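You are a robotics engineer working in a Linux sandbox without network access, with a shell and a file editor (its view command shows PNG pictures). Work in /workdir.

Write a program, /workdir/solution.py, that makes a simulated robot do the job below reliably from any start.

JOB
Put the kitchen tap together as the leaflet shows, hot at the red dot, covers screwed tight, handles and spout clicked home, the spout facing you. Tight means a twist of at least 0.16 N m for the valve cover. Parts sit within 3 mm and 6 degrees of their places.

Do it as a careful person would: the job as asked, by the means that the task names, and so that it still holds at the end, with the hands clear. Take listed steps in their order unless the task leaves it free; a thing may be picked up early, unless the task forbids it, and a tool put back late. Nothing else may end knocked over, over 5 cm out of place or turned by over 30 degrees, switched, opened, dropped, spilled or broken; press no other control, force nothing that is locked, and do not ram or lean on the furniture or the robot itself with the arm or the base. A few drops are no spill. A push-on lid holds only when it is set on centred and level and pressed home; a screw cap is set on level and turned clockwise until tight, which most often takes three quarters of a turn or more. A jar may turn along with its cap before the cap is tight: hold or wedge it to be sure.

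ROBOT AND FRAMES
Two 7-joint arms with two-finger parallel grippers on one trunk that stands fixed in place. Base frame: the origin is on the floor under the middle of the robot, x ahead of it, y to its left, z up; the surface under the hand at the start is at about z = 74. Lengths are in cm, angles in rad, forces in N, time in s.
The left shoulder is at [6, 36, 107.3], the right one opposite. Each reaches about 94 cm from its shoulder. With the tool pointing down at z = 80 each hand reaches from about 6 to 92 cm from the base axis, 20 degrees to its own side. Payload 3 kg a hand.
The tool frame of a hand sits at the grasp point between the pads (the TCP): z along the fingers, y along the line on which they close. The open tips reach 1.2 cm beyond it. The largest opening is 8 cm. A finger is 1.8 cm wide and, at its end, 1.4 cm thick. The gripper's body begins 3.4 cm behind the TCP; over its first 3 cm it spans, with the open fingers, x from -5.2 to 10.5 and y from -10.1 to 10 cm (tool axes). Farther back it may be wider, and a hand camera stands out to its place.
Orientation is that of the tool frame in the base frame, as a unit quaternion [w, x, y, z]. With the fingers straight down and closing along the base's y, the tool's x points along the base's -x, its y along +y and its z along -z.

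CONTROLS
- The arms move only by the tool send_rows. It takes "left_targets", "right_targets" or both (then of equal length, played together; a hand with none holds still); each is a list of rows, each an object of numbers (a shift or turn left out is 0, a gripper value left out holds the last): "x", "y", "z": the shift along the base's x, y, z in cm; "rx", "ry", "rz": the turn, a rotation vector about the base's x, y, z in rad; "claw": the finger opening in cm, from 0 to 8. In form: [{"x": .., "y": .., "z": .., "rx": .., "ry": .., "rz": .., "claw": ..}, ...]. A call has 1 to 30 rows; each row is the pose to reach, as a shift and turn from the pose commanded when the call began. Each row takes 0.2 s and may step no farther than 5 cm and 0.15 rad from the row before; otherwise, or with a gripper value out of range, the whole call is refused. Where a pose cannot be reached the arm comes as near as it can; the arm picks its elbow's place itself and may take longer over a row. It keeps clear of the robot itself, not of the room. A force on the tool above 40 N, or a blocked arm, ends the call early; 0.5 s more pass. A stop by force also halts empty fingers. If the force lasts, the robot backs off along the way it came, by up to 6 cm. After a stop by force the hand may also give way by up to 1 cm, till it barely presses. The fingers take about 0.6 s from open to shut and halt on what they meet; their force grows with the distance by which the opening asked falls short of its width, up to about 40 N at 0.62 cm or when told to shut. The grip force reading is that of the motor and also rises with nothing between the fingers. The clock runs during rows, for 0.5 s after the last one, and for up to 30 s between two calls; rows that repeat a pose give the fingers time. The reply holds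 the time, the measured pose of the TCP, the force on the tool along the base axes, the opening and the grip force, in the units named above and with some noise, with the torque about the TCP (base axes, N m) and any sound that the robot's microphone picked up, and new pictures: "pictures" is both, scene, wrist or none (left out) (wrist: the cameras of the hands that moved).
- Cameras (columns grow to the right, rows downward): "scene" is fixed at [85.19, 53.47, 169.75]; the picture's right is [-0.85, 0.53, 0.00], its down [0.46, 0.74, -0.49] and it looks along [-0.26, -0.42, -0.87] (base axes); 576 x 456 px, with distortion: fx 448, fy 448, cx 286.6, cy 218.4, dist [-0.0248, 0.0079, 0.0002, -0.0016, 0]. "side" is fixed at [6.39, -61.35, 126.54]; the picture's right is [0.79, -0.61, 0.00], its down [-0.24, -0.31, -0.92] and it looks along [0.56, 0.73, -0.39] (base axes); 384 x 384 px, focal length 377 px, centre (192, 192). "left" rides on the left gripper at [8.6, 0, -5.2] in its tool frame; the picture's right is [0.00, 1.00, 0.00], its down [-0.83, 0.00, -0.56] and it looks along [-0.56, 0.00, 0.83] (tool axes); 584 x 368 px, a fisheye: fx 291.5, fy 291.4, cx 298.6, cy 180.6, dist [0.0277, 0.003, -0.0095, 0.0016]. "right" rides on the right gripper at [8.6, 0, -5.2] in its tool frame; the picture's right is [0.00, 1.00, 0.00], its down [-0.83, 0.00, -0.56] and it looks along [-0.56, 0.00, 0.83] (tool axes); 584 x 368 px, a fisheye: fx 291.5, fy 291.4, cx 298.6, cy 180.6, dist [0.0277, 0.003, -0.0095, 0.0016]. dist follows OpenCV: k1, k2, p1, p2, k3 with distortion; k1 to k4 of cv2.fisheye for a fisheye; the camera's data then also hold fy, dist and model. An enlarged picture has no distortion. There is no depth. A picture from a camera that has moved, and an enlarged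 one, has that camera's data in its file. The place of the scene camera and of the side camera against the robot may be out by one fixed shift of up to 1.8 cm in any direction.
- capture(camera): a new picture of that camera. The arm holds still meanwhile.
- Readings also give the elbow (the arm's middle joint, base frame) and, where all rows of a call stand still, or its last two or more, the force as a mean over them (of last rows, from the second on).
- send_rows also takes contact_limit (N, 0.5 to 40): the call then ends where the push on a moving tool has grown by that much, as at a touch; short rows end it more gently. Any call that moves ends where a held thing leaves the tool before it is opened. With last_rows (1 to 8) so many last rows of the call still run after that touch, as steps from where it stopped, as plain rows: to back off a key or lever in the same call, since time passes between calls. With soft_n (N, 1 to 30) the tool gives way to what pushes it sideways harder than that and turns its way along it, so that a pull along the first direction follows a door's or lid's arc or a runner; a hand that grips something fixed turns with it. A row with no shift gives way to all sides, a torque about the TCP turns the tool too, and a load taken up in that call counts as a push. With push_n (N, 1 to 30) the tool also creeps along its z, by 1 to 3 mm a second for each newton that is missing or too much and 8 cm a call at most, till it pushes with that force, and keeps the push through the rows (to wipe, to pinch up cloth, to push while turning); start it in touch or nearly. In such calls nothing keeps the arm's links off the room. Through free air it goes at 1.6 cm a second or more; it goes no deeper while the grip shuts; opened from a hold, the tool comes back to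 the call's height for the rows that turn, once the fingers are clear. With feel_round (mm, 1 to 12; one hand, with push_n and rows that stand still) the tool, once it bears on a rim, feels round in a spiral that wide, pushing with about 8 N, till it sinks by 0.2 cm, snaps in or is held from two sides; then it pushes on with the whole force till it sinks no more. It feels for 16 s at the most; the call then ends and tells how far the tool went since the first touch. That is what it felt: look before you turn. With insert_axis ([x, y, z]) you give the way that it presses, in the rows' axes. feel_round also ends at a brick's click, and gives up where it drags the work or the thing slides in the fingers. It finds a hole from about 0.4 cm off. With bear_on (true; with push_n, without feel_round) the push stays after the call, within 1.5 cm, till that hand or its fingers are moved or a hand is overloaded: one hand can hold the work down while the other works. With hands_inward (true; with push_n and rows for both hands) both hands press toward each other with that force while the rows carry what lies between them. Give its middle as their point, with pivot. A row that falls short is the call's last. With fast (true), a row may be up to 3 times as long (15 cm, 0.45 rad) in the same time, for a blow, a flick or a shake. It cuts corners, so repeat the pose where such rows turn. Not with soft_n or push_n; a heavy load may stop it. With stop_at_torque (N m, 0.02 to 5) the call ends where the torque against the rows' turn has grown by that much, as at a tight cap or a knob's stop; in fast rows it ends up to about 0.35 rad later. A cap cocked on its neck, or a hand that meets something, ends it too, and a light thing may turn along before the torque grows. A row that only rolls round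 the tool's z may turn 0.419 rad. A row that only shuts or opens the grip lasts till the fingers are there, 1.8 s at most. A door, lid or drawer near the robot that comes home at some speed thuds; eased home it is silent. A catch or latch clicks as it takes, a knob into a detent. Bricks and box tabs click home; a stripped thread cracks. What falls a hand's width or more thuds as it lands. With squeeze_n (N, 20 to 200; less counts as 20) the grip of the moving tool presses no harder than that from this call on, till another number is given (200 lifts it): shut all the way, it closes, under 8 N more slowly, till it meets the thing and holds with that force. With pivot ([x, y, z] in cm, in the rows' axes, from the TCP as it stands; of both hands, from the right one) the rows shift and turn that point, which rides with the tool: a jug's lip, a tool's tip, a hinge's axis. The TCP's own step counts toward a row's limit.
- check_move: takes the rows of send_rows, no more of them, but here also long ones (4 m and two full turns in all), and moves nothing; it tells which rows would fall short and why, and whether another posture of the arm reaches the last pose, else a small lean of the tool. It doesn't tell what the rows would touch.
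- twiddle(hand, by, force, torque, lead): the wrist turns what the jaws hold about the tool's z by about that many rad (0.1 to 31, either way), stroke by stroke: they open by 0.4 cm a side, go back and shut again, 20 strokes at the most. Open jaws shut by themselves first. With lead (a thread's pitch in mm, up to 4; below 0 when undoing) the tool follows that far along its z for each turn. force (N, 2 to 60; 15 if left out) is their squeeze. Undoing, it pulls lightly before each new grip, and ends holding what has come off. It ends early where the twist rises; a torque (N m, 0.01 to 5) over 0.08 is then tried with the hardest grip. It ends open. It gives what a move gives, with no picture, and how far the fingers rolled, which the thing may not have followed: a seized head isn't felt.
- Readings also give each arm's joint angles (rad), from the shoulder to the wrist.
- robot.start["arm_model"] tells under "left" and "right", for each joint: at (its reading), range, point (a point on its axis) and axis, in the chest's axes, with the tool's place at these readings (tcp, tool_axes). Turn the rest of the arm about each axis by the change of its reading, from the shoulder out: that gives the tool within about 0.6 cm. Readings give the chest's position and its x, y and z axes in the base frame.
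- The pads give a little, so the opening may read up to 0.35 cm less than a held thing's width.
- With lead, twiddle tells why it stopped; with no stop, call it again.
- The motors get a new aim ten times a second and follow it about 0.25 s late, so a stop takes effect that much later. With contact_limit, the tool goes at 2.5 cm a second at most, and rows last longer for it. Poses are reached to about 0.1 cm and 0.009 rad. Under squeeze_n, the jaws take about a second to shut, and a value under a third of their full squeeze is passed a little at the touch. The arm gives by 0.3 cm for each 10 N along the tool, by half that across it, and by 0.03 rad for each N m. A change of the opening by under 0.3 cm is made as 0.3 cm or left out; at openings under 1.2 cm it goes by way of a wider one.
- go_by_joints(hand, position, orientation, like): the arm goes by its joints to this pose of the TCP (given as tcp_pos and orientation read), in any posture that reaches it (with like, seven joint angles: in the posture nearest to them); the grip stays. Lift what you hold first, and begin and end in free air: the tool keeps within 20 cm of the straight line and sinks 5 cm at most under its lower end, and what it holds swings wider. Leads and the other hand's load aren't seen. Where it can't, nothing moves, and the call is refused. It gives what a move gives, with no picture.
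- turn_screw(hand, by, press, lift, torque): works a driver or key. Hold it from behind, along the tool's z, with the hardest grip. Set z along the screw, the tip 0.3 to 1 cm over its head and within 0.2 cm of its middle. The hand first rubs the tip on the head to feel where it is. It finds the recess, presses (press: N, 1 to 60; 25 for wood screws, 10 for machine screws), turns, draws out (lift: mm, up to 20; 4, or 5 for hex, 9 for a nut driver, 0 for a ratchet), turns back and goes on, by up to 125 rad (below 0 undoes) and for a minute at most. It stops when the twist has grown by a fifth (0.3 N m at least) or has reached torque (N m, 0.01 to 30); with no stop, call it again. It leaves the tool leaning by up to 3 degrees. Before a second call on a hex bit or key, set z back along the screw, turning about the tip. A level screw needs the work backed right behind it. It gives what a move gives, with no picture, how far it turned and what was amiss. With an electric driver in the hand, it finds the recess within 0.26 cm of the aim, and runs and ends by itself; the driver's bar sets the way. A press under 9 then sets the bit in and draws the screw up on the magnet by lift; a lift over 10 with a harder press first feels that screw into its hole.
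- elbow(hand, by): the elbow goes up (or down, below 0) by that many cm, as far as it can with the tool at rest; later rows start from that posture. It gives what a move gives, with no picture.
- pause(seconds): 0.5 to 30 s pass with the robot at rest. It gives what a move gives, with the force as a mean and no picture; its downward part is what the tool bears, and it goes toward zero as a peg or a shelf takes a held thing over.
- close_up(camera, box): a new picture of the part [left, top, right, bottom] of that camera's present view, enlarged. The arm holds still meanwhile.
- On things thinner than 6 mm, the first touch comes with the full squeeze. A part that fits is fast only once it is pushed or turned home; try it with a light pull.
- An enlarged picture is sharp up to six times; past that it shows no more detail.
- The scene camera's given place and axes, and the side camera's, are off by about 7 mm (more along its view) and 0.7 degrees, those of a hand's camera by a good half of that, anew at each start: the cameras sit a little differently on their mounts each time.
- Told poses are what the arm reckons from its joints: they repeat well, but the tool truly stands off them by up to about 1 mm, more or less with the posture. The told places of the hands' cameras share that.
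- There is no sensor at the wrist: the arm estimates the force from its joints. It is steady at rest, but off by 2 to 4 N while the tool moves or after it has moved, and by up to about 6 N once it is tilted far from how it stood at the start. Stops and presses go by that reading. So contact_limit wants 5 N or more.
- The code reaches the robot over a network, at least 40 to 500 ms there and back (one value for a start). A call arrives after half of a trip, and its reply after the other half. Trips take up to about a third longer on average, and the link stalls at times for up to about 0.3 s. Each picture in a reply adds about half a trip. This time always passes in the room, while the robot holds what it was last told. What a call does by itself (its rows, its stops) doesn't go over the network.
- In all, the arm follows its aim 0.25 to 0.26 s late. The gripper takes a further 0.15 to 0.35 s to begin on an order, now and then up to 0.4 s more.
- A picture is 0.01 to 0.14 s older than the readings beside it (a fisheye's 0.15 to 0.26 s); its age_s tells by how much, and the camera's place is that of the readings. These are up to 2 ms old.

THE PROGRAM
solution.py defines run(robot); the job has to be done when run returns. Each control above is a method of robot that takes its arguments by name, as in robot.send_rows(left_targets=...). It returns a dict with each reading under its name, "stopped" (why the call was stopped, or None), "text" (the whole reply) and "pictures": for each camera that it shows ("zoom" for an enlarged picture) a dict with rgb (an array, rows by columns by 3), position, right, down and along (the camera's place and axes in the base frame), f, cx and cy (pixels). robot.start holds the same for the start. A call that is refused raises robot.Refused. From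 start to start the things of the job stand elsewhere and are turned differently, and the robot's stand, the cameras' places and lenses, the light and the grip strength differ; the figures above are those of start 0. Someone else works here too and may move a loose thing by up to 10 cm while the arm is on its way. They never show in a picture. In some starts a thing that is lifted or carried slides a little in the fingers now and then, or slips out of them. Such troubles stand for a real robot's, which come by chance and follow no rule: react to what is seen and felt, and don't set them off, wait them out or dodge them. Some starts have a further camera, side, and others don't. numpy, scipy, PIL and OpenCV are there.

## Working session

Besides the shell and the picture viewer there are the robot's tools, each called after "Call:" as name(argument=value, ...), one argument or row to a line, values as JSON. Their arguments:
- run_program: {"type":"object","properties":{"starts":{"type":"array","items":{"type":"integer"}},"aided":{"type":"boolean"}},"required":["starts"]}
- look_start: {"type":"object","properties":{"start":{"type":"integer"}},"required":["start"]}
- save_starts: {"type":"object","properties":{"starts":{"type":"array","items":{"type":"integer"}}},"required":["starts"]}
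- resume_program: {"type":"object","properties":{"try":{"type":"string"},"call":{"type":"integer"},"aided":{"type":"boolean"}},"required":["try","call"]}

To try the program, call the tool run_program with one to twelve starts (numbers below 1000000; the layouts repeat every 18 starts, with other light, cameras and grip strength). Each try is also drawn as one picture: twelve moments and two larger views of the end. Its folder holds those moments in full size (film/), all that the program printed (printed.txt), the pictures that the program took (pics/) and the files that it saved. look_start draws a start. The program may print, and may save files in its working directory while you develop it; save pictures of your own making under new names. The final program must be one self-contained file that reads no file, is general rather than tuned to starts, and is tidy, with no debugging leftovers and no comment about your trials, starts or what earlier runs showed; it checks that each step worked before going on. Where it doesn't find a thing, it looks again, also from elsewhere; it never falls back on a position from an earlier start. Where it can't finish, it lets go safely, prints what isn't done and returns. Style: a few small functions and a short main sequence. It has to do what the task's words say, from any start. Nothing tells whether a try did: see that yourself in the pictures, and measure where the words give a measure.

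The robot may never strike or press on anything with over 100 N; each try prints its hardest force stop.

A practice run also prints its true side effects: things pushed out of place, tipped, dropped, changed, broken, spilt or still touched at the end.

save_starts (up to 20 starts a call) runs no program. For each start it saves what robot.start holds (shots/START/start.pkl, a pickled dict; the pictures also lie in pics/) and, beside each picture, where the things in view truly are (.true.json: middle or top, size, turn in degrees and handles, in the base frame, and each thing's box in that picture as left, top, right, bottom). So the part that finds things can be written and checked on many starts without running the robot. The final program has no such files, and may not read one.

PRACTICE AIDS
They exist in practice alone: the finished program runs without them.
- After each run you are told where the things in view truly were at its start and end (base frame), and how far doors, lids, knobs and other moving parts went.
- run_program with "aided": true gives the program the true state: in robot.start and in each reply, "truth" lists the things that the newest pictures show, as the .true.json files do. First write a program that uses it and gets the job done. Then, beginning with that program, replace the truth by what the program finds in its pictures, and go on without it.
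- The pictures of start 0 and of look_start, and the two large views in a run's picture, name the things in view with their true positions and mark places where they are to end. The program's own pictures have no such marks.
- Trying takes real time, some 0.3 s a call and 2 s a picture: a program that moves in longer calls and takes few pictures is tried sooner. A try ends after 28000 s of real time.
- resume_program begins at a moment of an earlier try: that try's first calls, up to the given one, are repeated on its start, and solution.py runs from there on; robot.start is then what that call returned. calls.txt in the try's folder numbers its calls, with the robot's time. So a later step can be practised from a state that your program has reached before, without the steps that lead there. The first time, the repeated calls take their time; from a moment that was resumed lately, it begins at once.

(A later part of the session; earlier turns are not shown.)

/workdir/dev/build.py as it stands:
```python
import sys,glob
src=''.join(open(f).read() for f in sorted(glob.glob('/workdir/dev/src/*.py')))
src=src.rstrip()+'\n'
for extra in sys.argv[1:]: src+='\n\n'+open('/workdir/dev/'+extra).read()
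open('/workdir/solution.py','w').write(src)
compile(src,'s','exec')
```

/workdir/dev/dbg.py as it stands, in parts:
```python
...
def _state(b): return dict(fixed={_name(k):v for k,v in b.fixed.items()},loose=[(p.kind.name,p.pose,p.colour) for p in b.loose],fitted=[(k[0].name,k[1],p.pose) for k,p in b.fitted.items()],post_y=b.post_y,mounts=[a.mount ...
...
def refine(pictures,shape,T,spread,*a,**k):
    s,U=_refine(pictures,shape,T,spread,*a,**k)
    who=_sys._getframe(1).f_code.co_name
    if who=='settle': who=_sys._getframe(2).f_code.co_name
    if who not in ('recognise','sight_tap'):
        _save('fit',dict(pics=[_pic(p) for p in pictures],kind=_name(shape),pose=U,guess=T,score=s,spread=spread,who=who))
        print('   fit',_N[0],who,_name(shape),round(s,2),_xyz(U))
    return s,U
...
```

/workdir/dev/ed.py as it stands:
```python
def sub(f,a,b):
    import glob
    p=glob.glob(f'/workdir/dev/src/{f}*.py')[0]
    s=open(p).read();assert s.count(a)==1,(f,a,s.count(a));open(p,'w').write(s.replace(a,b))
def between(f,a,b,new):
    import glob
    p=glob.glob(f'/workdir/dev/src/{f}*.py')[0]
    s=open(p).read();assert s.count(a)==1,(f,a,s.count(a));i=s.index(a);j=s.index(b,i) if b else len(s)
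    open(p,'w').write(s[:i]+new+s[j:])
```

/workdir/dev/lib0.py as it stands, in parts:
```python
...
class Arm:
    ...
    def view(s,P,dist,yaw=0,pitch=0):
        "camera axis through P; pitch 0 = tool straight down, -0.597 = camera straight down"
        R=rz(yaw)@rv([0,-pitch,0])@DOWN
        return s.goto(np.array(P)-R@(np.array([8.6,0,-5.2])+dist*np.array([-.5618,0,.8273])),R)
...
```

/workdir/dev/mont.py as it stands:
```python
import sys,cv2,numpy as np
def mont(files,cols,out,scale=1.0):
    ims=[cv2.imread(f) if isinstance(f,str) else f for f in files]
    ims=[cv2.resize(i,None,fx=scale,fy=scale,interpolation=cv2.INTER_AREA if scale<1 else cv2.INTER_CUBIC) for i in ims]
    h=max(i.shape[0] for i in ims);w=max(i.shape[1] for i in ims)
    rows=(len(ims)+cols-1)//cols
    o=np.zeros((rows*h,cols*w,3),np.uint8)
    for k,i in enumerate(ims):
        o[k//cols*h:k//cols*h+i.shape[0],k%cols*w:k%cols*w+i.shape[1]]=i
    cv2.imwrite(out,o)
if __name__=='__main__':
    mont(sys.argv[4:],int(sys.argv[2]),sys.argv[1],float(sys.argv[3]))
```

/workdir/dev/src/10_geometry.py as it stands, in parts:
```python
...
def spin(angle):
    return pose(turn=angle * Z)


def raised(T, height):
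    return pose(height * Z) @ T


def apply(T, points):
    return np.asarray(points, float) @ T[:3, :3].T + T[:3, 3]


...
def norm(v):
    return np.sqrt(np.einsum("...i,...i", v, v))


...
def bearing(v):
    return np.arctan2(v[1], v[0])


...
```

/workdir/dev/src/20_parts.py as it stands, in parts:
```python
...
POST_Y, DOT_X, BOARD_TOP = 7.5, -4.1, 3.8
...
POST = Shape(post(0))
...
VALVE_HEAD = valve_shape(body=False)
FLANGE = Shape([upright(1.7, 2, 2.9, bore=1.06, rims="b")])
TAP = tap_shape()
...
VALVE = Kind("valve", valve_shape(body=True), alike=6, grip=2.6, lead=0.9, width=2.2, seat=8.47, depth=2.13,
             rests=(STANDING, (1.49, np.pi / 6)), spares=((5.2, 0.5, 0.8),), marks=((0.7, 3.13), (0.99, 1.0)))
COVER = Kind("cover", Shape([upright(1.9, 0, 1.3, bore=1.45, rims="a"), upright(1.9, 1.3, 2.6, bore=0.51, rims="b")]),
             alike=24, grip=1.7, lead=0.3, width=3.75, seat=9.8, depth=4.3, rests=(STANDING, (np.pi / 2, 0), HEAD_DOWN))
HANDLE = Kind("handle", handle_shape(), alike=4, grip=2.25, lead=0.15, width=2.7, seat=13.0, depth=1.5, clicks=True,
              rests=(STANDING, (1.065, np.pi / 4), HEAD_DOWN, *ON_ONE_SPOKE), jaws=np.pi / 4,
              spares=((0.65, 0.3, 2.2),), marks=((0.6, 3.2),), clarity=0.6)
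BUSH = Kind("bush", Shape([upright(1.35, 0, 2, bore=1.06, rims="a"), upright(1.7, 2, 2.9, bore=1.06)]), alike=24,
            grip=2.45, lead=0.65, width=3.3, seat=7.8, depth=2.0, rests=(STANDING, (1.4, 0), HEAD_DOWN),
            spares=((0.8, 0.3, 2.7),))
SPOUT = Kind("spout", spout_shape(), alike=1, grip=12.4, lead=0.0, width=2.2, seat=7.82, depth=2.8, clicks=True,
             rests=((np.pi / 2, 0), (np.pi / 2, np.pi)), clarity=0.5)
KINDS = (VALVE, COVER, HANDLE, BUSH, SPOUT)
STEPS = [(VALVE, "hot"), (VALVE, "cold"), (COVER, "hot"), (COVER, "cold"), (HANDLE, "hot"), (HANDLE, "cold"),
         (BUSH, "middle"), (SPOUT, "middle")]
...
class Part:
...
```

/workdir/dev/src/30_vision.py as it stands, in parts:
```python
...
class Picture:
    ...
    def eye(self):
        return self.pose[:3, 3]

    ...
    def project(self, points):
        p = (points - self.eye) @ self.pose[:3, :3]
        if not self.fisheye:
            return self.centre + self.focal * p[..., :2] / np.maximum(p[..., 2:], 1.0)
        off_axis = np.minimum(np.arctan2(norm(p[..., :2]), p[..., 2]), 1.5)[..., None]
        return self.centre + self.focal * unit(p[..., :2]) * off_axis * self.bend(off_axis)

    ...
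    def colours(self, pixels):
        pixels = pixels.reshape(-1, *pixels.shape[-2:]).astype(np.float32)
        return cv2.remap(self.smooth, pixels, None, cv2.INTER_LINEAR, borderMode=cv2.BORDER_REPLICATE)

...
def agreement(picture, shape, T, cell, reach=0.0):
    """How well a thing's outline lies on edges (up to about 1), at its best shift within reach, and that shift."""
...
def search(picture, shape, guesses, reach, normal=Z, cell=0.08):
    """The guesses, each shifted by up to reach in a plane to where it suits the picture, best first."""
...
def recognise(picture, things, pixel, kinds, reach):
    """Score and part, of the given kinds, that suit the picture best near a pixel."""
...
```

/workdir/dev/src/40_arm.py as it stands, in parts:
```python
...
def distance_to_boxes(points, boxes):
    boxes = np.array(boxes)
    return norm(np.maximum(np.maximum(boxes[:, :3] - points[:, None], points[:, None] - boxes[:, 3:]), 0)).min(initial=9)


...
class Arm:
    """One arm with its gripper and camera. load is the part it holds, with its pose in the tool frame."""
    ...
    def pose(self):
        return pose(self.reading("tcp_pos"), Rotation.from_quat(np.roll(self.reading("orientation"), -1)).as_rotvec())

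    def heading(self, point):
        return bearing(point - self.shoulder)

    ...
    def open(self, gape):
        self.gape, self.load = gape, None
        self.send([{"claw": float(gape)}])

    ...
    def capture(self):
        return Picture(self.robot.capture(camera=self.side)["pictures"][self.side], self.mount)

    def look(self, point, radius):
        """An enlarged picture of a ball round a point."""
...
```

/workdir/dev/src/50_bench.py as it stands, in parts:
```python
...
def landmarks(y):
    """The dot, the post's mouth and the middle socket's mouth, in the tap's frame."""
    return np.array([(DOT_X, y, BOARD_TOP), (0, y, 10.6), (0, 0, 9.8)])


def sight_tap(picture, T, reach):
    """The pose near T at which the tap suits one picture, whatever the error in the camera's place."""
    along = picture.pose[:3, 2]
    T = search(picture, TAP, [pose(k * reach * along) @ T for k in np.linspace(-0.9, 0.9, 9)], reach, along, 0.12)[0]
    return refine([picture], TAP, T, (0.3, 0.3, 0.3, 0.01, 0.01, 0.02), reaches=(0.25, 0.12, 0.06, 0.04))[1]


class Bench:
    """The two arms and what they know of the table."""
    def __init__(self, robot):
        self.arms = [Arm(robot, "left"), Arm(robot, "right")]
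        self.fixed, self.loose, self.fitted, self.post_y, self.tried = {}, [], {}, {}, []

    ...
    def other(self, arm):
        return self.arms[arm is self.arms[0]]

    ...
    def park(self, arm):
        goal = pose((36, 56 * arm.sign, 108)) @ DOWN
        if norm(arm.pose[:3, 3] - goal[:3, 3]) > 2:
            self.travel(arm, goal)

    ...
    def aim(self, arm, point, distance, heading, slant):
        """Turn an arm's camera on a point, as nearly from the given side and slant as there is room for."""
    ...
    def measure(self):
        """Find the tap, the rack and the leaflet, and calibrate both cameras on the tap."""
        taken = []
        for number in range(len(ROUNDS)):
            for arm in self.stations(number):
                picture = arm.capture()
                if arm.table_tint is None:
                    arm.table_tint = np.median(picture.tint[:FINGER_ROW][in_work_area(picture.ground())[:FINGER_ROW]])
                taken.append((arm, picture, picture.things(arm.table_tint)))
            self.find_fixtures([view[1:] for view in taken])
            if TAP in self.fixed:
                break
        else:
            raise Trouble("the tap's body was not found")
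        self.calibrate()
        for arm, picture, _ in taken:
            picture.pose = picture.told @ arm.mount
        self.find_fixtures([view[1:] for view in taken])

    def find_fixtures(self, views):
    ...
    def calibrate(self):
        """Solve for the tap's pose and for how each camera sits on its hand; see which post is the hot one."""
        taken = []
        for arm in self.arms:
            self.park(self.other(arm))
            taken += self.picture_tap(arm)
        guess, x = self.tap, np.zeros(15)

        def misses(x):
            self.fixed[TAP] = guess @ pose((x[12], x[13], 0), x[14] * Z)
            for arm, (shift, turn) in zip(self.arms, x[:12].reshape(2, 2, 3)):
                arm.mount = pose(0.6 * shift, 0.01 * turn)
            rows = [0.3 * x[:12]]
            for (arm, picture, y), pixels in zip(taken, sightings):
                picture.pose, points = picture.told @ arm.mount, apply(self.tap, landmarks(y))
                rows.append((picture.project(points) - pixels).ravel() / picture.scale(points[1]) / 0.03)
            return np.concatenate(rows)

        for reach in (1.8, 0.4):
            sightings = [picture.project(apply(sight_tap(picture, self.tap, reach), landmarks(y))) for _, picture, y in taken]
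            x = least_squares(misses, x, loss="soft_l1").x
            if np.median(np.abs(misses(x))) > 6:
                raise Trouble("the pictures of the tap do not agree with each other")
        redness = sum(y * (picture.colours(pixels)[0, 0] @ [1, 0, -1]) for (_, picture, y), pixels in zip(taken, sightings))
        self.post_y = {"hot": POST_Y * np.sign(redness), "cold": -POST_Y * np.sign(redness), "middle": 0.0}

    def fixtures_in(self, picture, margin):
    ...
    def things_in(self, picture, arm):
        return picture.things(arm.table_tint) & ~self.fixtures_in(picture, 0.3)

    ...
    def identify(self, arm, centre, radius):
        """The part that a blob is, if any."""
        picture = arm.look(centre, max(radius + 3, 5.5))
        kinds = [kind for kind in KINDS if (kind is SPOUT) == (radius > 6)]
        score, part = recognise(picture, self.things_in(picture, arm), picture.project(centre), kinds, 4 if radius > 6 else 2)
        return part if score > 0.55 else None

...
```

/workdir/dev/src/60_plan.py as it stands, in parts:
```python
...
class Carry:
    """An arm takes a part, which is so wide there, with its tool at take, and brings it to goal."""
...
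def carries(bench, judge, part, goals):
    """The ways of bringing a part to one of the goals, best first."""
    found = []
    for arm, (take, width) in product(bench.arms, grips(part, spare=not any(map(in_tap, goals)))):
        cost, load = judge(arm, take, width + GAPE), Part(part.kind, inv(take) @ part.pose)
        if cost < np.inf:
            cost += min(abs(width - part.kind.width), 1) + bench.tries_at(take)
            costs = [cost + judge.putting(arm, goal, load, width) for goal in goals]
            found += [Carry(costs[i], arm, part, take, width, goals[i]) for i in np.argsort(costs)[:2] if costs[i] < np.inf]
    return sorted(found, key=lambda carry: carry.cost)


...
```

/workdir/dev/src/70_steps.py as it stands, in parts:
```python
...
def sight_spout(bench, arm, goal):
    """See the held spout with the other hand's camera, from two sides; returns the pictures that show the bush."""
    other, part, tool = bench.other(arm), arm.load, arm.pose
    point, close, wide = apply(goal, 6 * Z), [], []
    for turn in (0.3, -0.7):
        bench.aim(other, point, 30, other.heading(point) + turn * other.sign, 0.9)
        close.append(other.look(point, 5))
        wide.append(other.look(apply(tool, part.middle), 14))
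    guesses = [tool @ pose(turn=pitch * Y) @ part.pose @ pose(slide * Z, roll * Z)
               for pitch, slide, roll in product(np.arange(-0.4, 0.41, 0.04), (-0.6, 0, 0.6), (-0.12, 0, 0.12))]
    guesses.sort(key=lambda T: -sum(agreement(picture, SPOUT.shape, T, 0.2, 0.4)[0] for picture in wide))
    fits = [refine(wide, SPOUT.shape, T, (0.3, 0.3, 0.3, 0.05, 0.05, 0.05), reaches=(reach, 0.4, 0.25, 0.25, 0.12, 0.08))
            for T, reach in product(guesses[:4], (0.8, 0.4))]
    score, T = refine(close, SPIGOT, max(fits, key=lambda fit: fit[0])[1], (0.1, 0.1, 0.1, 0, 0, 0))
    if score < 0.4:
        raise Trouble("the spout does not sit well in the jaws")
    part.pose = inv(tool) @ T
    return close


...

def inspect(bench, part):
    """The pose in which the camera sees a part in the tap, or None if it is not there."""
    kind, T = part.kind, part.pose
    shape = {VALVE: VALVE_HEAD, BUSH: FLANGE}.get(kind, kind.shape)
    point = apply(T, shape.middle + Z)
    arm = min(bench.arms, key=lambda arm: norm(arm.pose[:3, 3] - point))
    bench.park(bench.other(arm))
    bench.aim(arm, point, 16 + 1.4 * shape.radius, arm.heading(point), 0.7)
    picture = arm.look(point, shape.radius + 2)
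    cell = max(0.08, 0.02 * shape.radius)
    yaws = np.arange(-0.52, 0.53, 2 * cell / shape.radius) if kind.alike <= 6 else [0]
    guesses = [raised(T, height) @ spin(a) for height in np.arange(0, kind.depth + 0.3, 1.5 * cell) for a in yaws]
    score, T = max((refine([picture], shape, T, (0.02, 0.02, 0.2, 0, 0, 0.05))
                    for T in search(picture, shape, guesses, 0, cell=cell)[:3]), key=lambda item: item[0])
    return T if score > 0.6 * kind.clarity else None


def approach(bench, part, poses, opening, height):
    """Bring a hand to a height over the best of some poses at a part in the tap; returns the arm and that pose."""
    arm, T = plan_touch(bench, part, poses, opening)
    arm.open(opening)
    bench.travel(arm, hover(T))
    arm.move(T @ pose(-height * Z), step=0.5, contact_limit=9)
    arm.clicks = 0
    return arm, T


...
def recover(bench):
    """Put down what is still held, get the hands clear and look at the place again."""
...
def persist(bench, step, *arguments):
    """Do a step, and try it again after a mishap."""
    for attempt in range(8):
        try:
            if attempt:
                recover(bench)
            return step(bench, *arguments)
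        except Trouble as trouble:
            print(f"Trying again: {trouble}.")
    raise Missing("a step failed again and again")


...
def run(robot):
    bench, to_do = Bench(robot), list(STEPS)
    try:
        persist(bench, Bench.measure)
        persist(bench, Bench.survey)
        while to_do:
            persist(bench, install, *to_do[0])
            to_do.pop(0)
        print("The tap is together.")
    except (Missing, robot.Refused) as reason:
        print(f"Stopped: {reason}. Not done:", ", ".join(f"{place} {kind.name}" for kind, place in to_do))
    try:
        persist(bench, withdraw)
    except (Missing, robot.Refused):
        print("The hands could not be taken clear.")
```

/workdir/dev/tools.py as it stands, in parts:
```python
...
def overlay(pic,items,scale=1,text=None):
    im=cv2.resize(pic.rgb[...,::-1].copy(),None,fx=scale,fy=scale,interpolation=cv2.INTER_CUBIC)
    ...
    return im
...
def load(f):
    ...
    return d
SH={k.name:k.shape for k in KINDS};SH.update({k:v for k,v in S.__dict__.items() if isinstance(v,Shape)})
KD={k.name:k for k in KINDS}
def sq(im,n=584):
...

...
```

```bash
cd /workdir/dev; ls ../runs/023_start34/*plan.pkl | tail -2; cat > m_resume.py <<'E'
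# practice only: go on from a saved state of the bench
_STATE='/workdir/runs/023_start34/063_plan.pkl';_FORGET=True
def _run(robot):
    d=_pk.load(open(_STATE,'rb'));KD={k.name:k for k in KINDS}
    robot._r.start['pictures']={s:robot.capture(camera=s)['pictures'][s] for s in ('left','right')}
    b=Bench(robot);b.fixed={globals()[k]:v for k,v in d['fixed'].items()};b.post_y=d['post_y']
    b.loose=[Part(KD[k],T,c) for k,T,c in d['loose'] if not(_FORGET and np.allclose(T,d['part'][1]))]
    b.fitted={(KD[k],pl):Part(KD[k],T,fast=True) for k,pl,T in d['fitted']}
    for a,m,t in zip(b.arms,d['mounts'],d['tints']): a.mount,a.table_tint=m,t
    recover(b)
    for step in [s for s in STEPS if s not in b.fitted][:_STEPS]: persist(b,install,*step)
    print('The steps are done.')
_STEPS=1
E
python3 build.py dbg.py m_resume.py
```

```text
../runs/023_start34/054_plan.pkl
../runs/023_start34/063_plan.pkl
```

Call:
resume_program(
  try="023_start34",
  call=223,
)

```text
start 34: the program ran to its end; ended at 734 s after 53 calls; force stops 0; side effects: none; picture: runs/025_start34/film.png
truly, at the start (base frame, cm): hot tap valve middle [83.6, -0.1, 77.0], turned -109.0 degrees; cold tap valve middle [51.5, 8.4, 77.0], turned -123.0 degrees; spout bush middle [52.1, -10.3, 75.4], turned -150.0 degrees; valve cover middle [84.2, 27.2, 75.3], turned 35.0 degrees; hot tap handle middle [52.9, -19.5, 75.6], turned -35.0 degrees; valve cover middle [57.7, 9.3, 75.3], turned 162.0 degrees; cold tap handle middle [69.0, -39.5, 75.6], turned -152.0 degrees; tap spout middle [83.3, -30.3, 75.2], turned -118.0 degrees
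truly, at the end (base frame, cm): hot tap valve middle [69.6, 6.5, 85.5], turned -29.0 degrees; cold tap valve middle [69.6, -8.5, 85.5], turned -89.0 degrees; spout bush middle [52.1, -10.3, 75.4], turned -150.0 degrees; valve cover middle [69.5, 6.5, 85.1], turned -11.0 degrees; hot tap handle middle [69.6, 6.5, 88.6], turned 1.0 degrees; valve cover middle [69.5, -8.5, 85.1], turned 131.0 degrees; cold tap handle middle [69.6, -8.5, 88.6], turned 91.0 degrees; tap spout middle [83.3, -30.3, 75.2], turned -118.0 degrees; tap leaflet middle [98.8, 5.1, 87.3], turned -90.0 degrees
The steps are done.
```

```bash
cd /workdir/dev; cat ../runs/025_start34/log.txt | cut -c1-200
```

```text
   recognise 1 1.07 handle cold [ 68.79 -39.42  74.82  48.13 -92.99] cpu 1.8
PLAN #7 handle cold [ 68.8 -39.4  74.8  48.1] None cpu 2.4
NUDGE ('right', array([ 67.6, -39.1,  75.6,   0.1,  -0.1,   0. ,   0.8]), np.float64(3.8))
   fit 3 check_place handle 0.63 [ 68.8  -39.39  74.82  48.13 -92.99]
   fit 4 check_place handle 0.66 [ 68.82 -39.39  74.82  48.13 -93.02]
   recognise 5 0.98 handle cold [ 65.13 -40.56  74.94  61.02 -93.66] cpu 2.8
PLAN #23 handle cold [ 65.1 -40.6  74.9  61. ] ('right', 2.7, array([ 63.3, -39.5,  76.2,  -0.3,  -0.5,   2.6]), array([69.4, -8.5, 89.4,  0.4, -0.4,  0.8]), 0) cpu 0.2
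   fit 7 check_place handle 0.6 [ 65.03 -40.6   74.94  61.02 -94.93]
   fit 8 check_place handle 0.48 [ 65.1  -40.61  74.94  61.02 -94.94]
   fit 9 check_load handle 0.37 [ 66.98 -10.92  95.08   1.51 177.32]
   fit 10 check_load handle 0.43 [ 67.11 -10.86  95.12   5.49 179.87]
  LOAD True 2.9 [-0.01 -0.06  0.02] [-0.   -0.    0.05] true-fit None
   fit 11 socket_shift STEM 1.07 [69.44 -8.49 82.47  0.   -0.54]
  shift [ 0.03 -0.02  0.  ]
  push 8 left 0.32 off [-0.02  0.01] F [-1.7, -1.2, 2.9] True
  push 30 left 0.29 off [ 0.   -0.03] F [-2.1, -2.1, 4.3] True
   fit 12 <genexpr> handle 0.66 [  69.43   -8.49   87.27    0.   -179.71]
   fit 13 <genexpr> handle 0.68 [  69.43   -8.49   87.27    0.   -179.79]
   fit 14 <genexpr> handle 0.67 [  69.43   -8.49   87.27    0.   -179.65]
  seen handle False (0.27, 1)
  touch press_home right [69.4 -8.5 91.4  0.  -0.   0.   1.2]
  push 7 left 0.14 off [0.   0.01] F [-1.8, -0.6, 5.3] False
  # 50 send_ro 729.0 heard: snap
  push 30 left 0.03 off [ 0.1  -0.01] F [-1.2, -0.3, 5.3] True
   fit 15 <genexpr> handle 0.68 [  69.43   -8.47   87.13    0.   -179.71]
   fit 16 <genexpr> handle 0.73 [  69.42   -8.47   87.15    0.   -179.78]
   fit 17 <genexpr> handle 0.7 [  69.43   -8.47   87.14    0.   -179.52]
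  seen handle True (0.15, 1)
The steps are done.
cpu 14
```

```bash
cd /workdir/dev; python3 build.py; cp ../solution.py /tmp/clean.py; python3 build.py dbg.py; awk 'length>120{print FILENAME":"FNR": "length}' src/*.py; python3 - <<'E'
import ast,re
s=open('/tmp/clean.py').read();t=ast.parse(s)
names=[n.name for n in ast.walk(t) if isinstance(n,(ast.FunctionDef,ast.ClassDef))]+[x.id for n in t.body if isinstance(n,ast.Assign) for tt in n.targets for x in ast.walk(tt) if isinstance(x,ast.Name)]
print([n for n in names if len(re.findall(r'\b'+n+r'\b',s))<2])
L=sorted(((n.end_lineno-n.lineno+1,n.name) for n in ast.walk(t) if isinstance(n,ast.FunctionDef)),reverse=True);print(L[:12],len(L),len(s.split('\n')))
E
grep -n "#" /tmp/clean.py | cut -c1-140
```

```text
src/40_arm.py:18: 121
src/50_bench.py:176: 126
src/50_bench.py:180: 124
src/50_bench.py:221: 126
src/60_plan.py:103: 124
src/70_steps.py:145: 121
['run', '__call__']
[(26, 'scan'), (25, 'refine'), (25, 'calibrate'), (23, 'place_outline'), (19, 'make_fast'), (18, 'sight_spout'), (18, 'measure'), (18, 'insert'), (18, 'fetch'), (17, 'line_up'), (17, 'check_load'), (16, 'clearance')] 163 1509
28:# ---------------------------------------------------------------- poses
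89:# ---------------------------------------------------------------- shapes
192:# ---------------------------------------------------------------- the things on the table
254:    alike: int            # in how many turns about its axis it looks the same
255:    grip: float           # height over its foot at which the pads bear on it
256:    lead: float           # how far that place lies ahead of the tool's centre
257:    width: float          # opening of the jaws on it
258:    seat: float           # height of its foot over the table when it is home
259:    depth: float          # how far it sinks from the first possible touch until it is home
260:    rests: tuple          # tilts and rolls in which it may rest on the table
261:    jaws: float = 0.0     # direction in which the jaws close on it
262:    spares: tuple = ()    # further heights, leads and widths at which it can be held
263:    marks: tuple = ()     # radii and heights of rings on which it is red or blue
264:    clicks: bool = False  # whether it clicks home, turned a set way
265:    clarity: float = 0.9  # how much of its outline shows in a picture
316:# ---------------------------------------------------------------- pictures
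318:FINGER_ROW = 245  # below this row a hand's camera sees its own fingers
422:# ---------------------------------------------------------------- fitting shapes to pictures
553:# ---------------------------------------------------------------- the arms
555:DOWN = pose(turn=np.pi * Y)                                      # tool pointing down, camera toward the robot
556:CAMERA = pose((8.6, 0, -5.2), -0.5966 * Y) @ spin(np.pi / 2)     # a hand's camera in its tool frame
715:# ---------------------------------------------------------------- the bench: what is where
718:# For each round of looking: the points looked at (y for the left arm), distance, heading off the arm's own, slant.
952:# ---------------------------------------------------------------- choosing an arm and a grip
954:GAPE = 1.4  # how much wider than a part the jaws open round it
1150:# ---------------------------------------------------------------- taking a part
1241:# ---------------------------------------------------------------- putting it in, or down
1362:# ---------------------------------------------------------------- making it fast
1450:# ---------------------------------------------------------------- the job
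```

```bash
cd /workdir/dev; python3 - <<'E'
from ed import *
sub('40','''    return norm(np.maximum(np.maximum(boxes[:, :3] - points[:, None], points[:, None] - boxes[:, 3:]), 0)).min(initial=9)
''','''    outside = np.maximum(boxes[:, :3] - points[:, None], points[:, None] - boxes[:, 3:])
    return norm(np.maximum(outside, 0)).min(initial=9)
''')
sub('50','''            sightings = [picture.project(apply(sight_tap(picture, self.tap, reach), landmarks(y))) for _, picture, y in taken]
''','''            sightings = [picture.project(apply(sight_tap(picture, self.tap, reach), landmarks(y)))
                         for _, picture, y in taken]
''')
sub('50','''        redness = sum(y * (picture.colours(pixels)[0, 0] @ [1, 0, -1]) for (_, picture, y), pixels in zip(taken, sightings))
        self.post_y = {"hot": POST_Y * np.sign(redness), "cold": -POST_Y * np.sign(redness), "middle": 0.0}
''','''        red_side = np.sign(sum(y * (picture.colours(pixels)[0, 0] @ [1, 0, -1])
                               for (_, picture, y), pixels in zip(taken, sightings)))
        self.post_y = {"hot": POST_Y * red_side, "cold": -POST_Y * red_side, "middle": 0.0}
''')
sub('50','''        picture = arm.look(centre, max(radius + 3, 5.5))
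        kinds = [kind for kind in KINDS if (kind is SPOUT) == (radius > 6)]
        score, part = recognise(picture, self.things_in(picture, arm), picture.project(centre), kinds, 4 if radius > 6 else 2)
''','''        picture = arm.look(centre, max(radius + 3, 5.5))
        kinds, reach = ([SPOUT], 4) if radius > 6 else ([VALVE, COVER, HANDLE, BUSH], 2)
        score, part = recognise(picture, self.things_in(picture, arm), picture.project(centre), kinds, reach)
''')
sub('20','''KINDS = (VALVE, COVER, HANDLE, BUSH, SPOUT)
''','')
sub('50','''            self.find_fixtures([view[1:] for view in taken])
            if TAP in self.fixed:''','''            self.fixed = {}
            self.find_fixtures([view[1:] for view in taken])
            if TAP in self.fixed:''')
sub('50','''        self.arms = [Arm(robot, "left"), Arm(robot, "right")]
''','''        self.robot, self.arms = robot, [Arm(robot, "left"), Arm(robot, "right")]
''')
sub('60','''            found += [Carry(costs[i], arm, part, take, width, goals[i]) for i in np.argsort(costs)[:2] if costs[i] < np.inf]
    return sorted(found, key=lambda carry: carry.cost)
''','''            found += [Carry(costs[i], arm, part, take, width, goals[i]) for i in np.argsort(costs)[:2]]
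    return sorted((carry for carry in found if carry.cost < np.inf), key=lambda carry: carry.cost)
''')
sub('70','''    fits = [refine(wide, SPOUT.shape, T, (0.3, 0.3, 0.3, 0.05, 0.05, 0.05), reaches=(reach, 0.4, 0.25, 0.25, 0.12, 0.08))
            for T, reach in product(guesses[:4], (0.8, 0.4))]
''','''    fits = [refine(wide, SPOUT.shape, T, [0.3] * 3 + [0.05] * 3, reaches=(reach, 0.4, 0.25, 0.25, 0.12, 0.08))
            for T, reach in product(guesses[:4], (0.8, 0.4))]
''')
between('70','def inspect(bench, part):','def approach(','''def inspect(bench, part):
    """The pose in which a camera sees a part in the tap, or None if it does not show from any of three sides."""
    kind, shape = part.kind, {VALVE: VALVE_HEAD, BUSH: FLANGE}.get(part.kind, part.kind.shape)
    point, cell = apply(part.pose, shape.middle + Z), max(0.08, 0.02 * shape.radius)
    yaws = np.arange(-0.52, 0.53, 2 * cell / shape.radius) if kind.alike <= 6 else [0]
    guesses = [raised(part.pose, z) @ spin(a) for z, a in product(np.arange(0, kind.depth + 0.3, 1.5 * cell), yaws)]
    arm = min(bench.arms, key=lambda arm: norm(arm.pose[:3, 3] - point))
    bench.park(bench.other(arm))
    for turn in (0, 0.8, -0.8):
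        bench.aim(arm, point, 16 + 1.4 * shape.radius, arm.heading(point) + turn * arm.sign, 0.7)
        picture = arm.look(point, shape.radius + 2)
        score, T = max((refine([picture], shape, T, (0.02, 0.02, 0.2, 0, 0, 0.05))
                        for T in search(picture, shape, guesses, 0, cell=cell)[:3]), key=lambda fit: fit[0])
        if score > 0.6 * kind.clarity:
            return T
    return None


''')
sub('70','''        except Trouble as trouble:''','''        except (Trouble, bench.robot.Refused) as trouble:''')
sub('70','''    except (Missing, robot.Refused) as reason:''','''    except Missing as reason:''')
sub('70','''    except (Missing, robot.Refused):
''','''    except Missing:
''')
E
sed -i 's/^_N=\[0\]/KINDS=(VALVE,COVER,HANDLE,BUSH,SPOUT)\n_N=[0]/' dbg.py
sed -i 's/^SH={k.name/KINDS=(VALVE,COVER,HANDLE,BUSH,SPOUT)\nSH={k.name/' tools.py
grep -n KINDS src/*.py; awk 'length>120{print FILENAME":"FNR": "length}' src/*.py; python3 build.py dbg.py; python3 -c "import tools"
python3 - <<'E'
import glob,re,numpy as np
from collections import defaultdict
D=defaultdict(list)
for f in glob.glob('/workdir/runs/02[13]*/log.txt'):
    L=open(f).read().split('\n')
    for i,l in enumerate(L):
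        if l.startswith('  seen'): D['inspect '+l.split()[1]].append(max(float(x.split()[4]) for x in L[i-3:i]))
        m=re.match(r'   fit \d+ (check_place|socket_shift) (\S+) ([\d.]+)',l)
        if m: D[m[1]+' '+m[2]].append(float(m[3]))
for k,v in sorted(D.items()): print(k,len(v),np.sort(v)[:5],np.median(v))
E
```

```text
check_place bush 74 [0.05 0.06 1.13 1.14 1.16] 1.23
check_place cover 102 [0.04 0.89 0.91 0.92 0.92] 1.03
check_place handle 102 [0.01 0.03 0.52 0.57 0.59] 0.695
check_place spout 46 [0.35 0.36 0.36 0.39 0.39] 0.49
check_place valve 108 [0.76 0.76 0.76 0.82 0.83] 0.95
inspect bush 44 [0.79 0.87 0.88 0.93 0.95] 1.18
inspect cover 92 [0.7  0.71 0.71 0.72 0.72] 0.89
inspect handle 46 [0.59 0.61 0.62 0.62 0.63] 0.68
inspect spout 22 [0.48 0.49 0.49 0.51 0.51] 0.56
inspect valve 46 [0.81 0.87 0.88 0.88 0.89] 0.96
socket_shift FLANGE 22 [0.92 0.94 0.99 1.   1.02] 1.07
socket_shift POST 46 [0.28 1.04 1.05 1.07 1.07] 1.18
socket_shift SOCKET 23 [1.07 1.07 1.07 1.08 1.1 ] 1.14
socket_shift STEM 45 [0.88 0.94 0.95 0.95 0.95] 1.01
socket_shift VALVE_HEAD 46 [0.67 0.71 0.73 0.73 0.74] 0.865
```

```bash
cd /workdir/dev; grep -H "check_place spout\|socket_shift POST 0\." ../runs/02[13]*/log.txt | awk '$6<0.42{print}' | cut -c9-120; grep -h "recognise.*spout" ../runs/02[13]*/log.txt | awk '{print $3}' | sort -n | tr '\n' ' '; python3 - <<'E'
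from tools import *
import re
ims=[]
for f in sorted(glob.glob('/workdir/runs/02[13]*/log.txt')):
    for l in open(f):
        m=re.match(r'   fit (\d+) (check_place spout|socket_shift POST) ([\d.]+)',l)
        if m and float(m[3])<.385:
            d=load(f[:-7]+f'{int(m[1]):03d}_fit.pkl');ims.append(sq(overlay(d['pics'][0],[(SH[d['kind']],d['pose'])],text=f"{f[14:25]} {m[3]} {d['score']:.2f}")))
mont(ims[:6],3,'a.png',.9)
E
```

```text
021_start18/log.txt:   fit 27 socket_shift POST 0.28 [64.34  6.44 74.    0.   -1.17]
021_start18/log.txt:   fit 102 check_place spout 0.35 [  62.89   -6.89   75.25   90.   -176.05]
021_start18/log.txt:   fit 103 check_place spout 0.41 [  62.96   -6.85   75.25   90.   -175.96]
021_start22/log.txt:   fit 102 check_place spout 0.36 [ 78.33 -21.74  75.25  90.   178.47]
023_start30/log.txt:   fit 87 check_place spout 0.41 [  67.35  -22.82   75.25   90.   -172.2 ]
023_start33/log.txt:   fit 86 check_place spout 0.39 [  67.1   -13.68   75.25   90.   -169.46]
023_start37/log.txt:   fit 92 check_place spout 0.39 [ 69.65 -20.5   75.25  90.   175.12]
023_start40/log.txt:   fit 94 check_place spout 0.36 [ 78.66 -21.8   75.25  90.   176.11]
0.05 0.21 0.23 0.34 0.64 0.64 0.71 0.74 0.75 0.8 0.8 0.8 0.84 0.86 0.88 0.92 0.94 0.99 1.08 1.13 1.21 1.21 1.23 1.23 1.24 1.26 1.28 1.29 1.39 
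```

View /workdir/dev/a.png

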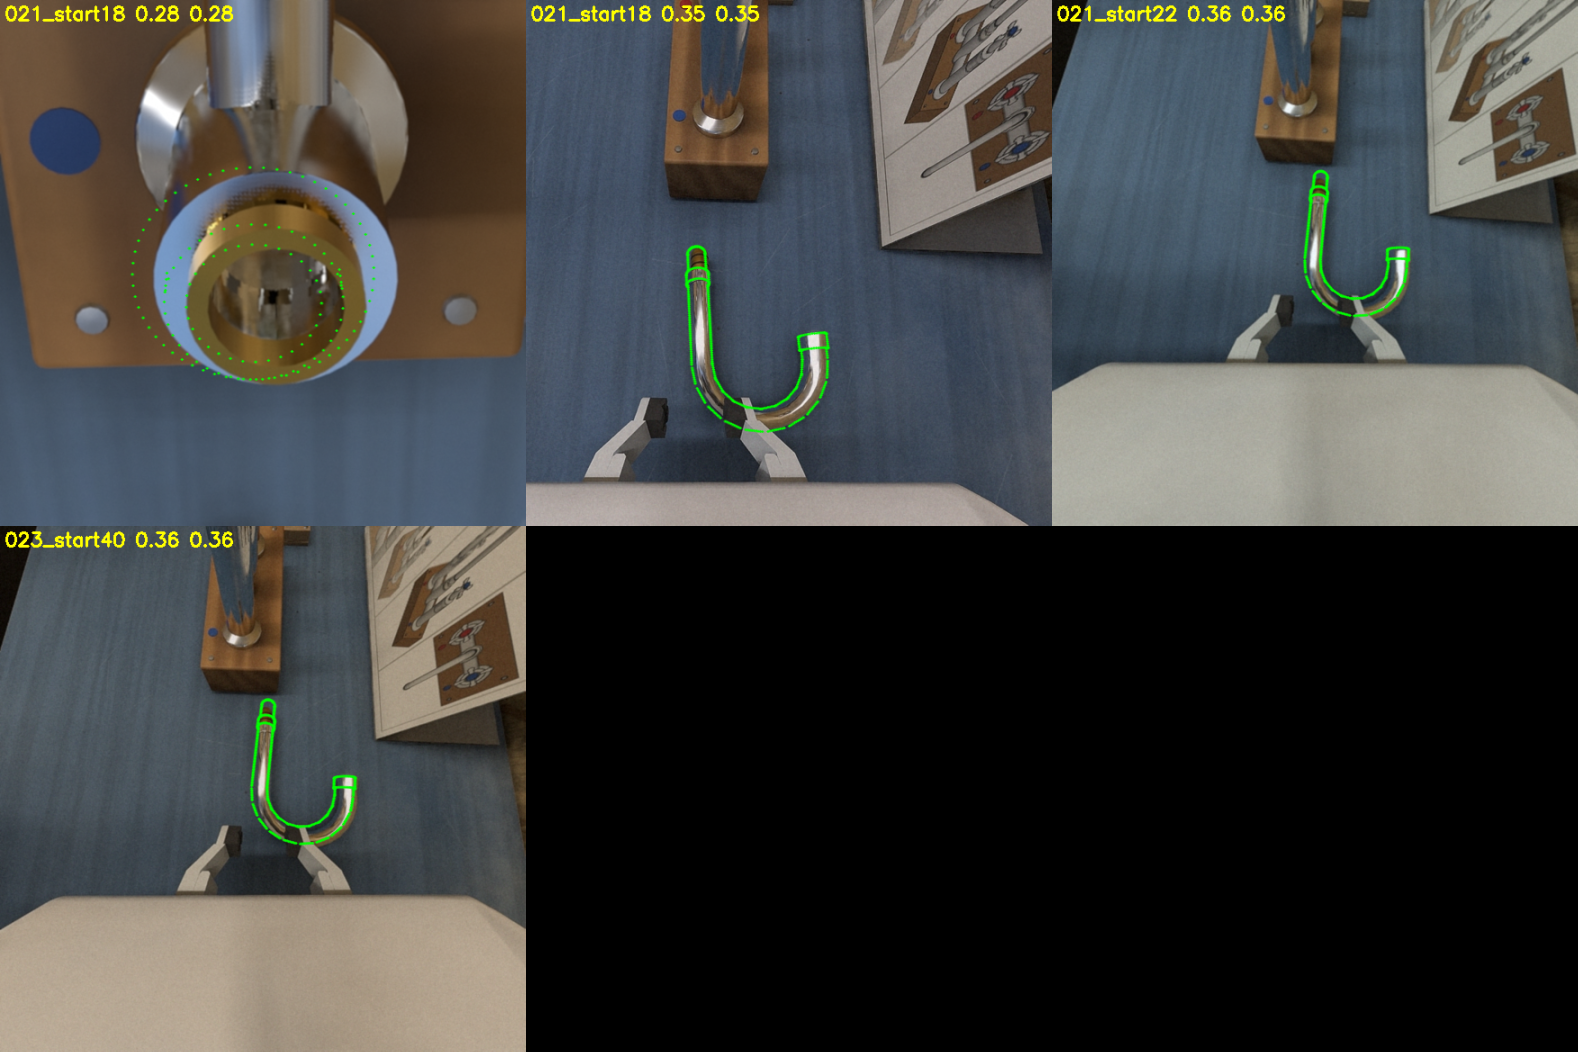

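```bash
cd /workdir/dev; sed -n 17,50p ../runs/021_start18/log.txt | cut -c1-170; grep -h "^  shift" ../runs/02[13]*/log.txt | tr -d '[]' | awk '{print sqrt($2*$2+$3*$3)}' | sort -n | tail -12 | tr '\n' ' '; ls ../runs/021_start18/pics | sed -n 1,3p
```

```text
   recognise 11 0.05 spout  [72.13 24.97 75.2  90.   -0.34] cpu 1.1
  loose [('handle', 'hot', 45.5, 3.2), ('cover', '', 55.3, 43.5), ('valve', 'cold', 52.3, 29.0), ('handle', 'cold', 50.1, -12.1), ('cover', '', 72.4, 47.3), ('bush', '', 
PLAN #75 valve hot [79.8  9.2 74.   0. ] ('left', 2.2, array([79.6,  9.2, 77.5, -0. , -0.2, -0.2]), array([64.6, 21.5, 86. , -0.1, -0.1, -0.5]), 0) cpu 0.7
   fit 14 check_place valve 0.92 [80.03  9.3  74.    0.   18.6 ]
   fit 15 check_place valve 0.87 [80.08  9.27 74.    0.   18.91]
   fit 16 check_load valve 0.81 [63.64 22.1  91.54  1.22 -7.54]
   fit 17 check_load valve 0.97 [63.65 22.1  91.54  1.3  -2.13]
   load True 2.19 [ 0.03 -0.08 -0.08] [-0.02 -0.    0.02] true-fit None
   fit 18 socket_shift POST 1.04 [64.7  21.37 74.    0.   -1.31]
  shift [-0.01 -0.06  0.  ]
  push 8 left 0.18 off [-0.03 -0.01] F [0.3, 0.2, 1.3] True
   fit 19 <genexpr> VALVE_HEAD 0.87 [64.67 21.42 82.53  0.   -1.31]
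   fit 20 <genexpr> VALVE_HEAD 0.87 [64.67 21.42 82.53  0.   -1.46]
   fit 21 <genexpr> VALVE_HEAD 0.86 [64.67 21.42 82.53  0.   -1.43]
  seen valve True (0.06, 0)
PLAN #95 valve cold [52.3 29.  74.   0. ] ('left', 2.2, array([52.3, 29. , 77.5, -0. , -0. , -1. ]), array([64.4,  6.4, 86. , -0. ,  0. , -1.6]), 0) cpu 1.6
   fit 23 check_place valve 0.96 [52.21 28.85 74.    0.   31.99]
   fit 24 check_place valve 0.95 [52.2  28.78 74.    0.   32.09]
   fit 25 check_load valve 0.93 [64.45  6.57 91.42  0.1  -1.91]
   fit 26 check_load valve 0.96 [64.48  6.58 91.44  0.71 -1.88]
   load True 2.19 [0.1  0.01 0.03] [-0.   -0.    0.01] true-fit None
   fit 27 socket_shift POST 0.28 [64.34  6.44 74.    0.   -1.17]
  shift [0. 0. 0.]
  push 8 left 0.1 off [ 0.08 -0.05] F [-0.9, 0.4, 2.1] True
   fit 28 <genexpr> VALVE_HEAD 0.93 [64.47  6.43 82.66  0.   -1.65]
   fit 29 <genexpr> VALVE_HEAD 0.93 [64.46  6.43 82.67  0.   -1.66]
   fit 30 <genexpr> VALVE_HEAD 0.93 [64.47  6.43 82.67  0.   -1.67]
  seen valve True (0.2, -1)
PLAN #115 cover  [72.4 47.3 74.   0. ] ('left', 3.8, array([72.4, 47.3, 76. , -0. , -0. , -0.6]), array([64.7, 21.4, 85.8, -0. , -0. , -1.1]), 0) cpu 2.2
   recognise 32 0.07 handle cold [ 62.16  33.94  74.94  61.02 -85.92] cpu 2.0
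   fit 33 check_place cover 1.01 [71.82 47.44 74.    0.   11.32]
   fit 34 check_place cover 1.0 [71.83 47.39 74.    0.    4.5 ]
   fit 35 check_load cover 0.85 [ 64.64  21.44  92.88   0.28 -15.76]
   fit 36 check_load cover 0.88 [ 64.65  21.51  92.92   0.99 -15.81]
0.113137 0.113137 0.117047 0.12083 0.121655 0.1253 0.13 0.156205 0.160312 0.190263 0.193132 0.22561 000_left.json
000_left.png
000_right.json
```

```bash
cd /workdir/dev; python3 - <<'E'
from tools import *
for r in sorted(glob.glob('/workdir/runs/0[12][19 34]_start*')):
    fs=sorted(glob.glob(r+'/*_state.pkl'))
    if not fs or r[14:17]<'019': continue
    d=pickle.load(open(fs[0],'rb'));T=d['fixed']['TAP']
    print(r[14:],((T[:2,3]-(64.5,4)+2.5)%5-2.5).round(2),np.degrees(bearing(T[:3,0])).round(1),end=' | ')
print()
n=0;D=[]
for f in sorted(glob.glob('/workdir/runs/02[13]*/*_fit.pkl')):
    d=pickle.load(open(f,'rb'))
    if d['who']!='socket_shift': continue
    d=load(f);sh=SH[d['kind']];G=d['guess']
    gs=[pose((x,y,0))@G for x,y in product(np.arange(-.4,.41,.1),repeat=2)]
    T=max(gs,key=lambda T:sum(agreement(p,sh,T,.06)[0] for p in d['pics']))
    s,T=refine(d['pics'],sh,T,(.1,.1,0,0,0,.05));e=norm(T[:3,3]-d['pose'][:3,3]);D.append(e)
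    if e>.02 or s<d['score']-.05: print(f[14:29],d['kind'],round(d['score'],2),round(s,2),(d['pose'][:2,3]-G[:2,3]).round(2),(T[:2,3]-G[:2,3]).round(2))
print(len(D),np.median(D))
E
```

```text
019_start10 [0.03 0.02] -0.4 | 019_start11 [0.05 0.02] -0.7 | 019_start12 [0.   0.03] 0.2 | 019_start13 [-0.05  0.06] -0.2 | 019_start14 [0.01 0.02] -0.2 | 019_start15 [-0.03  0.03] -0.5 | 019_start16 [-0.05  0.08] 0.0 | 019_start17 [0.07 0.1 ] -0.7 | 019_start9 [ 0.07 -0.05] 0.3 | 021_start18 [ 0.06 -0.07] -1.2 | 021_start19 [0.01 0.03] 0.1 | 021_start20 [-0.07  0.01] -0.2 | 021_start21 [ 0.05 -0.06] -0.0 | 021_start22 [0.02 0.04] 0.2 | 021_start23 [0.11 0.  ] 0.0 | 021_start24 [0.06 0.01] -0.1 | 021_start25 [-0.02 -0.01] 0.1 | 021_start26 [0.03 0.08] -0.1 | 021_start31 [-0.06 -0.02] 0.2 | 021_start32 [0.02 0.06] 0.2 | 021_start35 [0.11 0.05] 0.1 | 023_start27 [-0.01 -0.05] -0.2 | 023_start28 [-0.06  0.01] -0.0 | 023_start29 [0.04 0.07] -0.1 | 023_start30 [-0.04  0.06] 0.5 | 023_start32 [0.03 0.06] 0.0 | 023_start33 [-0.01 -0.01] -0.3 | 023_start34 [-0.03  0.02] -0.5 | 023_start36 [0.02 0.06] -0.2 | 023_start37 [-0.06  0.05] 0.0 | 023_start38 [ 0.02 -0.15] 0.2 | 023_start39 [0.01 0.03] -0.2 | 023_start40 [0.05 0.  ] -0.1 | 024_start34 [-0.03  0.03] -0.5 | 
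021_start18/027 POST 0.28 1.07 [-0.07  0.  ] [ 0.26 -0.09]
182 0.00015497973725747945
```

```bash
cd /workdir/dev; python3 - <<'E'
from ed import *
between('70','    score, seen = refine(pictures, shape, T, (0.1, 0.1, 0, 0, 0, 0.05))','def sight_spout','''    guesses = [pose((x, y, 0)) @ T for x, y in product(np.linspace(-0.4, 0.4, 9), repeat=2)]
    guess = max(guesses, key=lambda T: sum(agreement(picture, shape, T, 0.06)[0] for picture in pictures))
    score, seen = refine(pictures, shape, guess, (0.1, 0.1, 0, 0, 0, 0.05))
    return pose(seen[:3, 3] - T[:3, 3]) if score > 0.45 else np.eye(4)


''')
E
python3 build.py dbg.py
```

```text
(no output)
```

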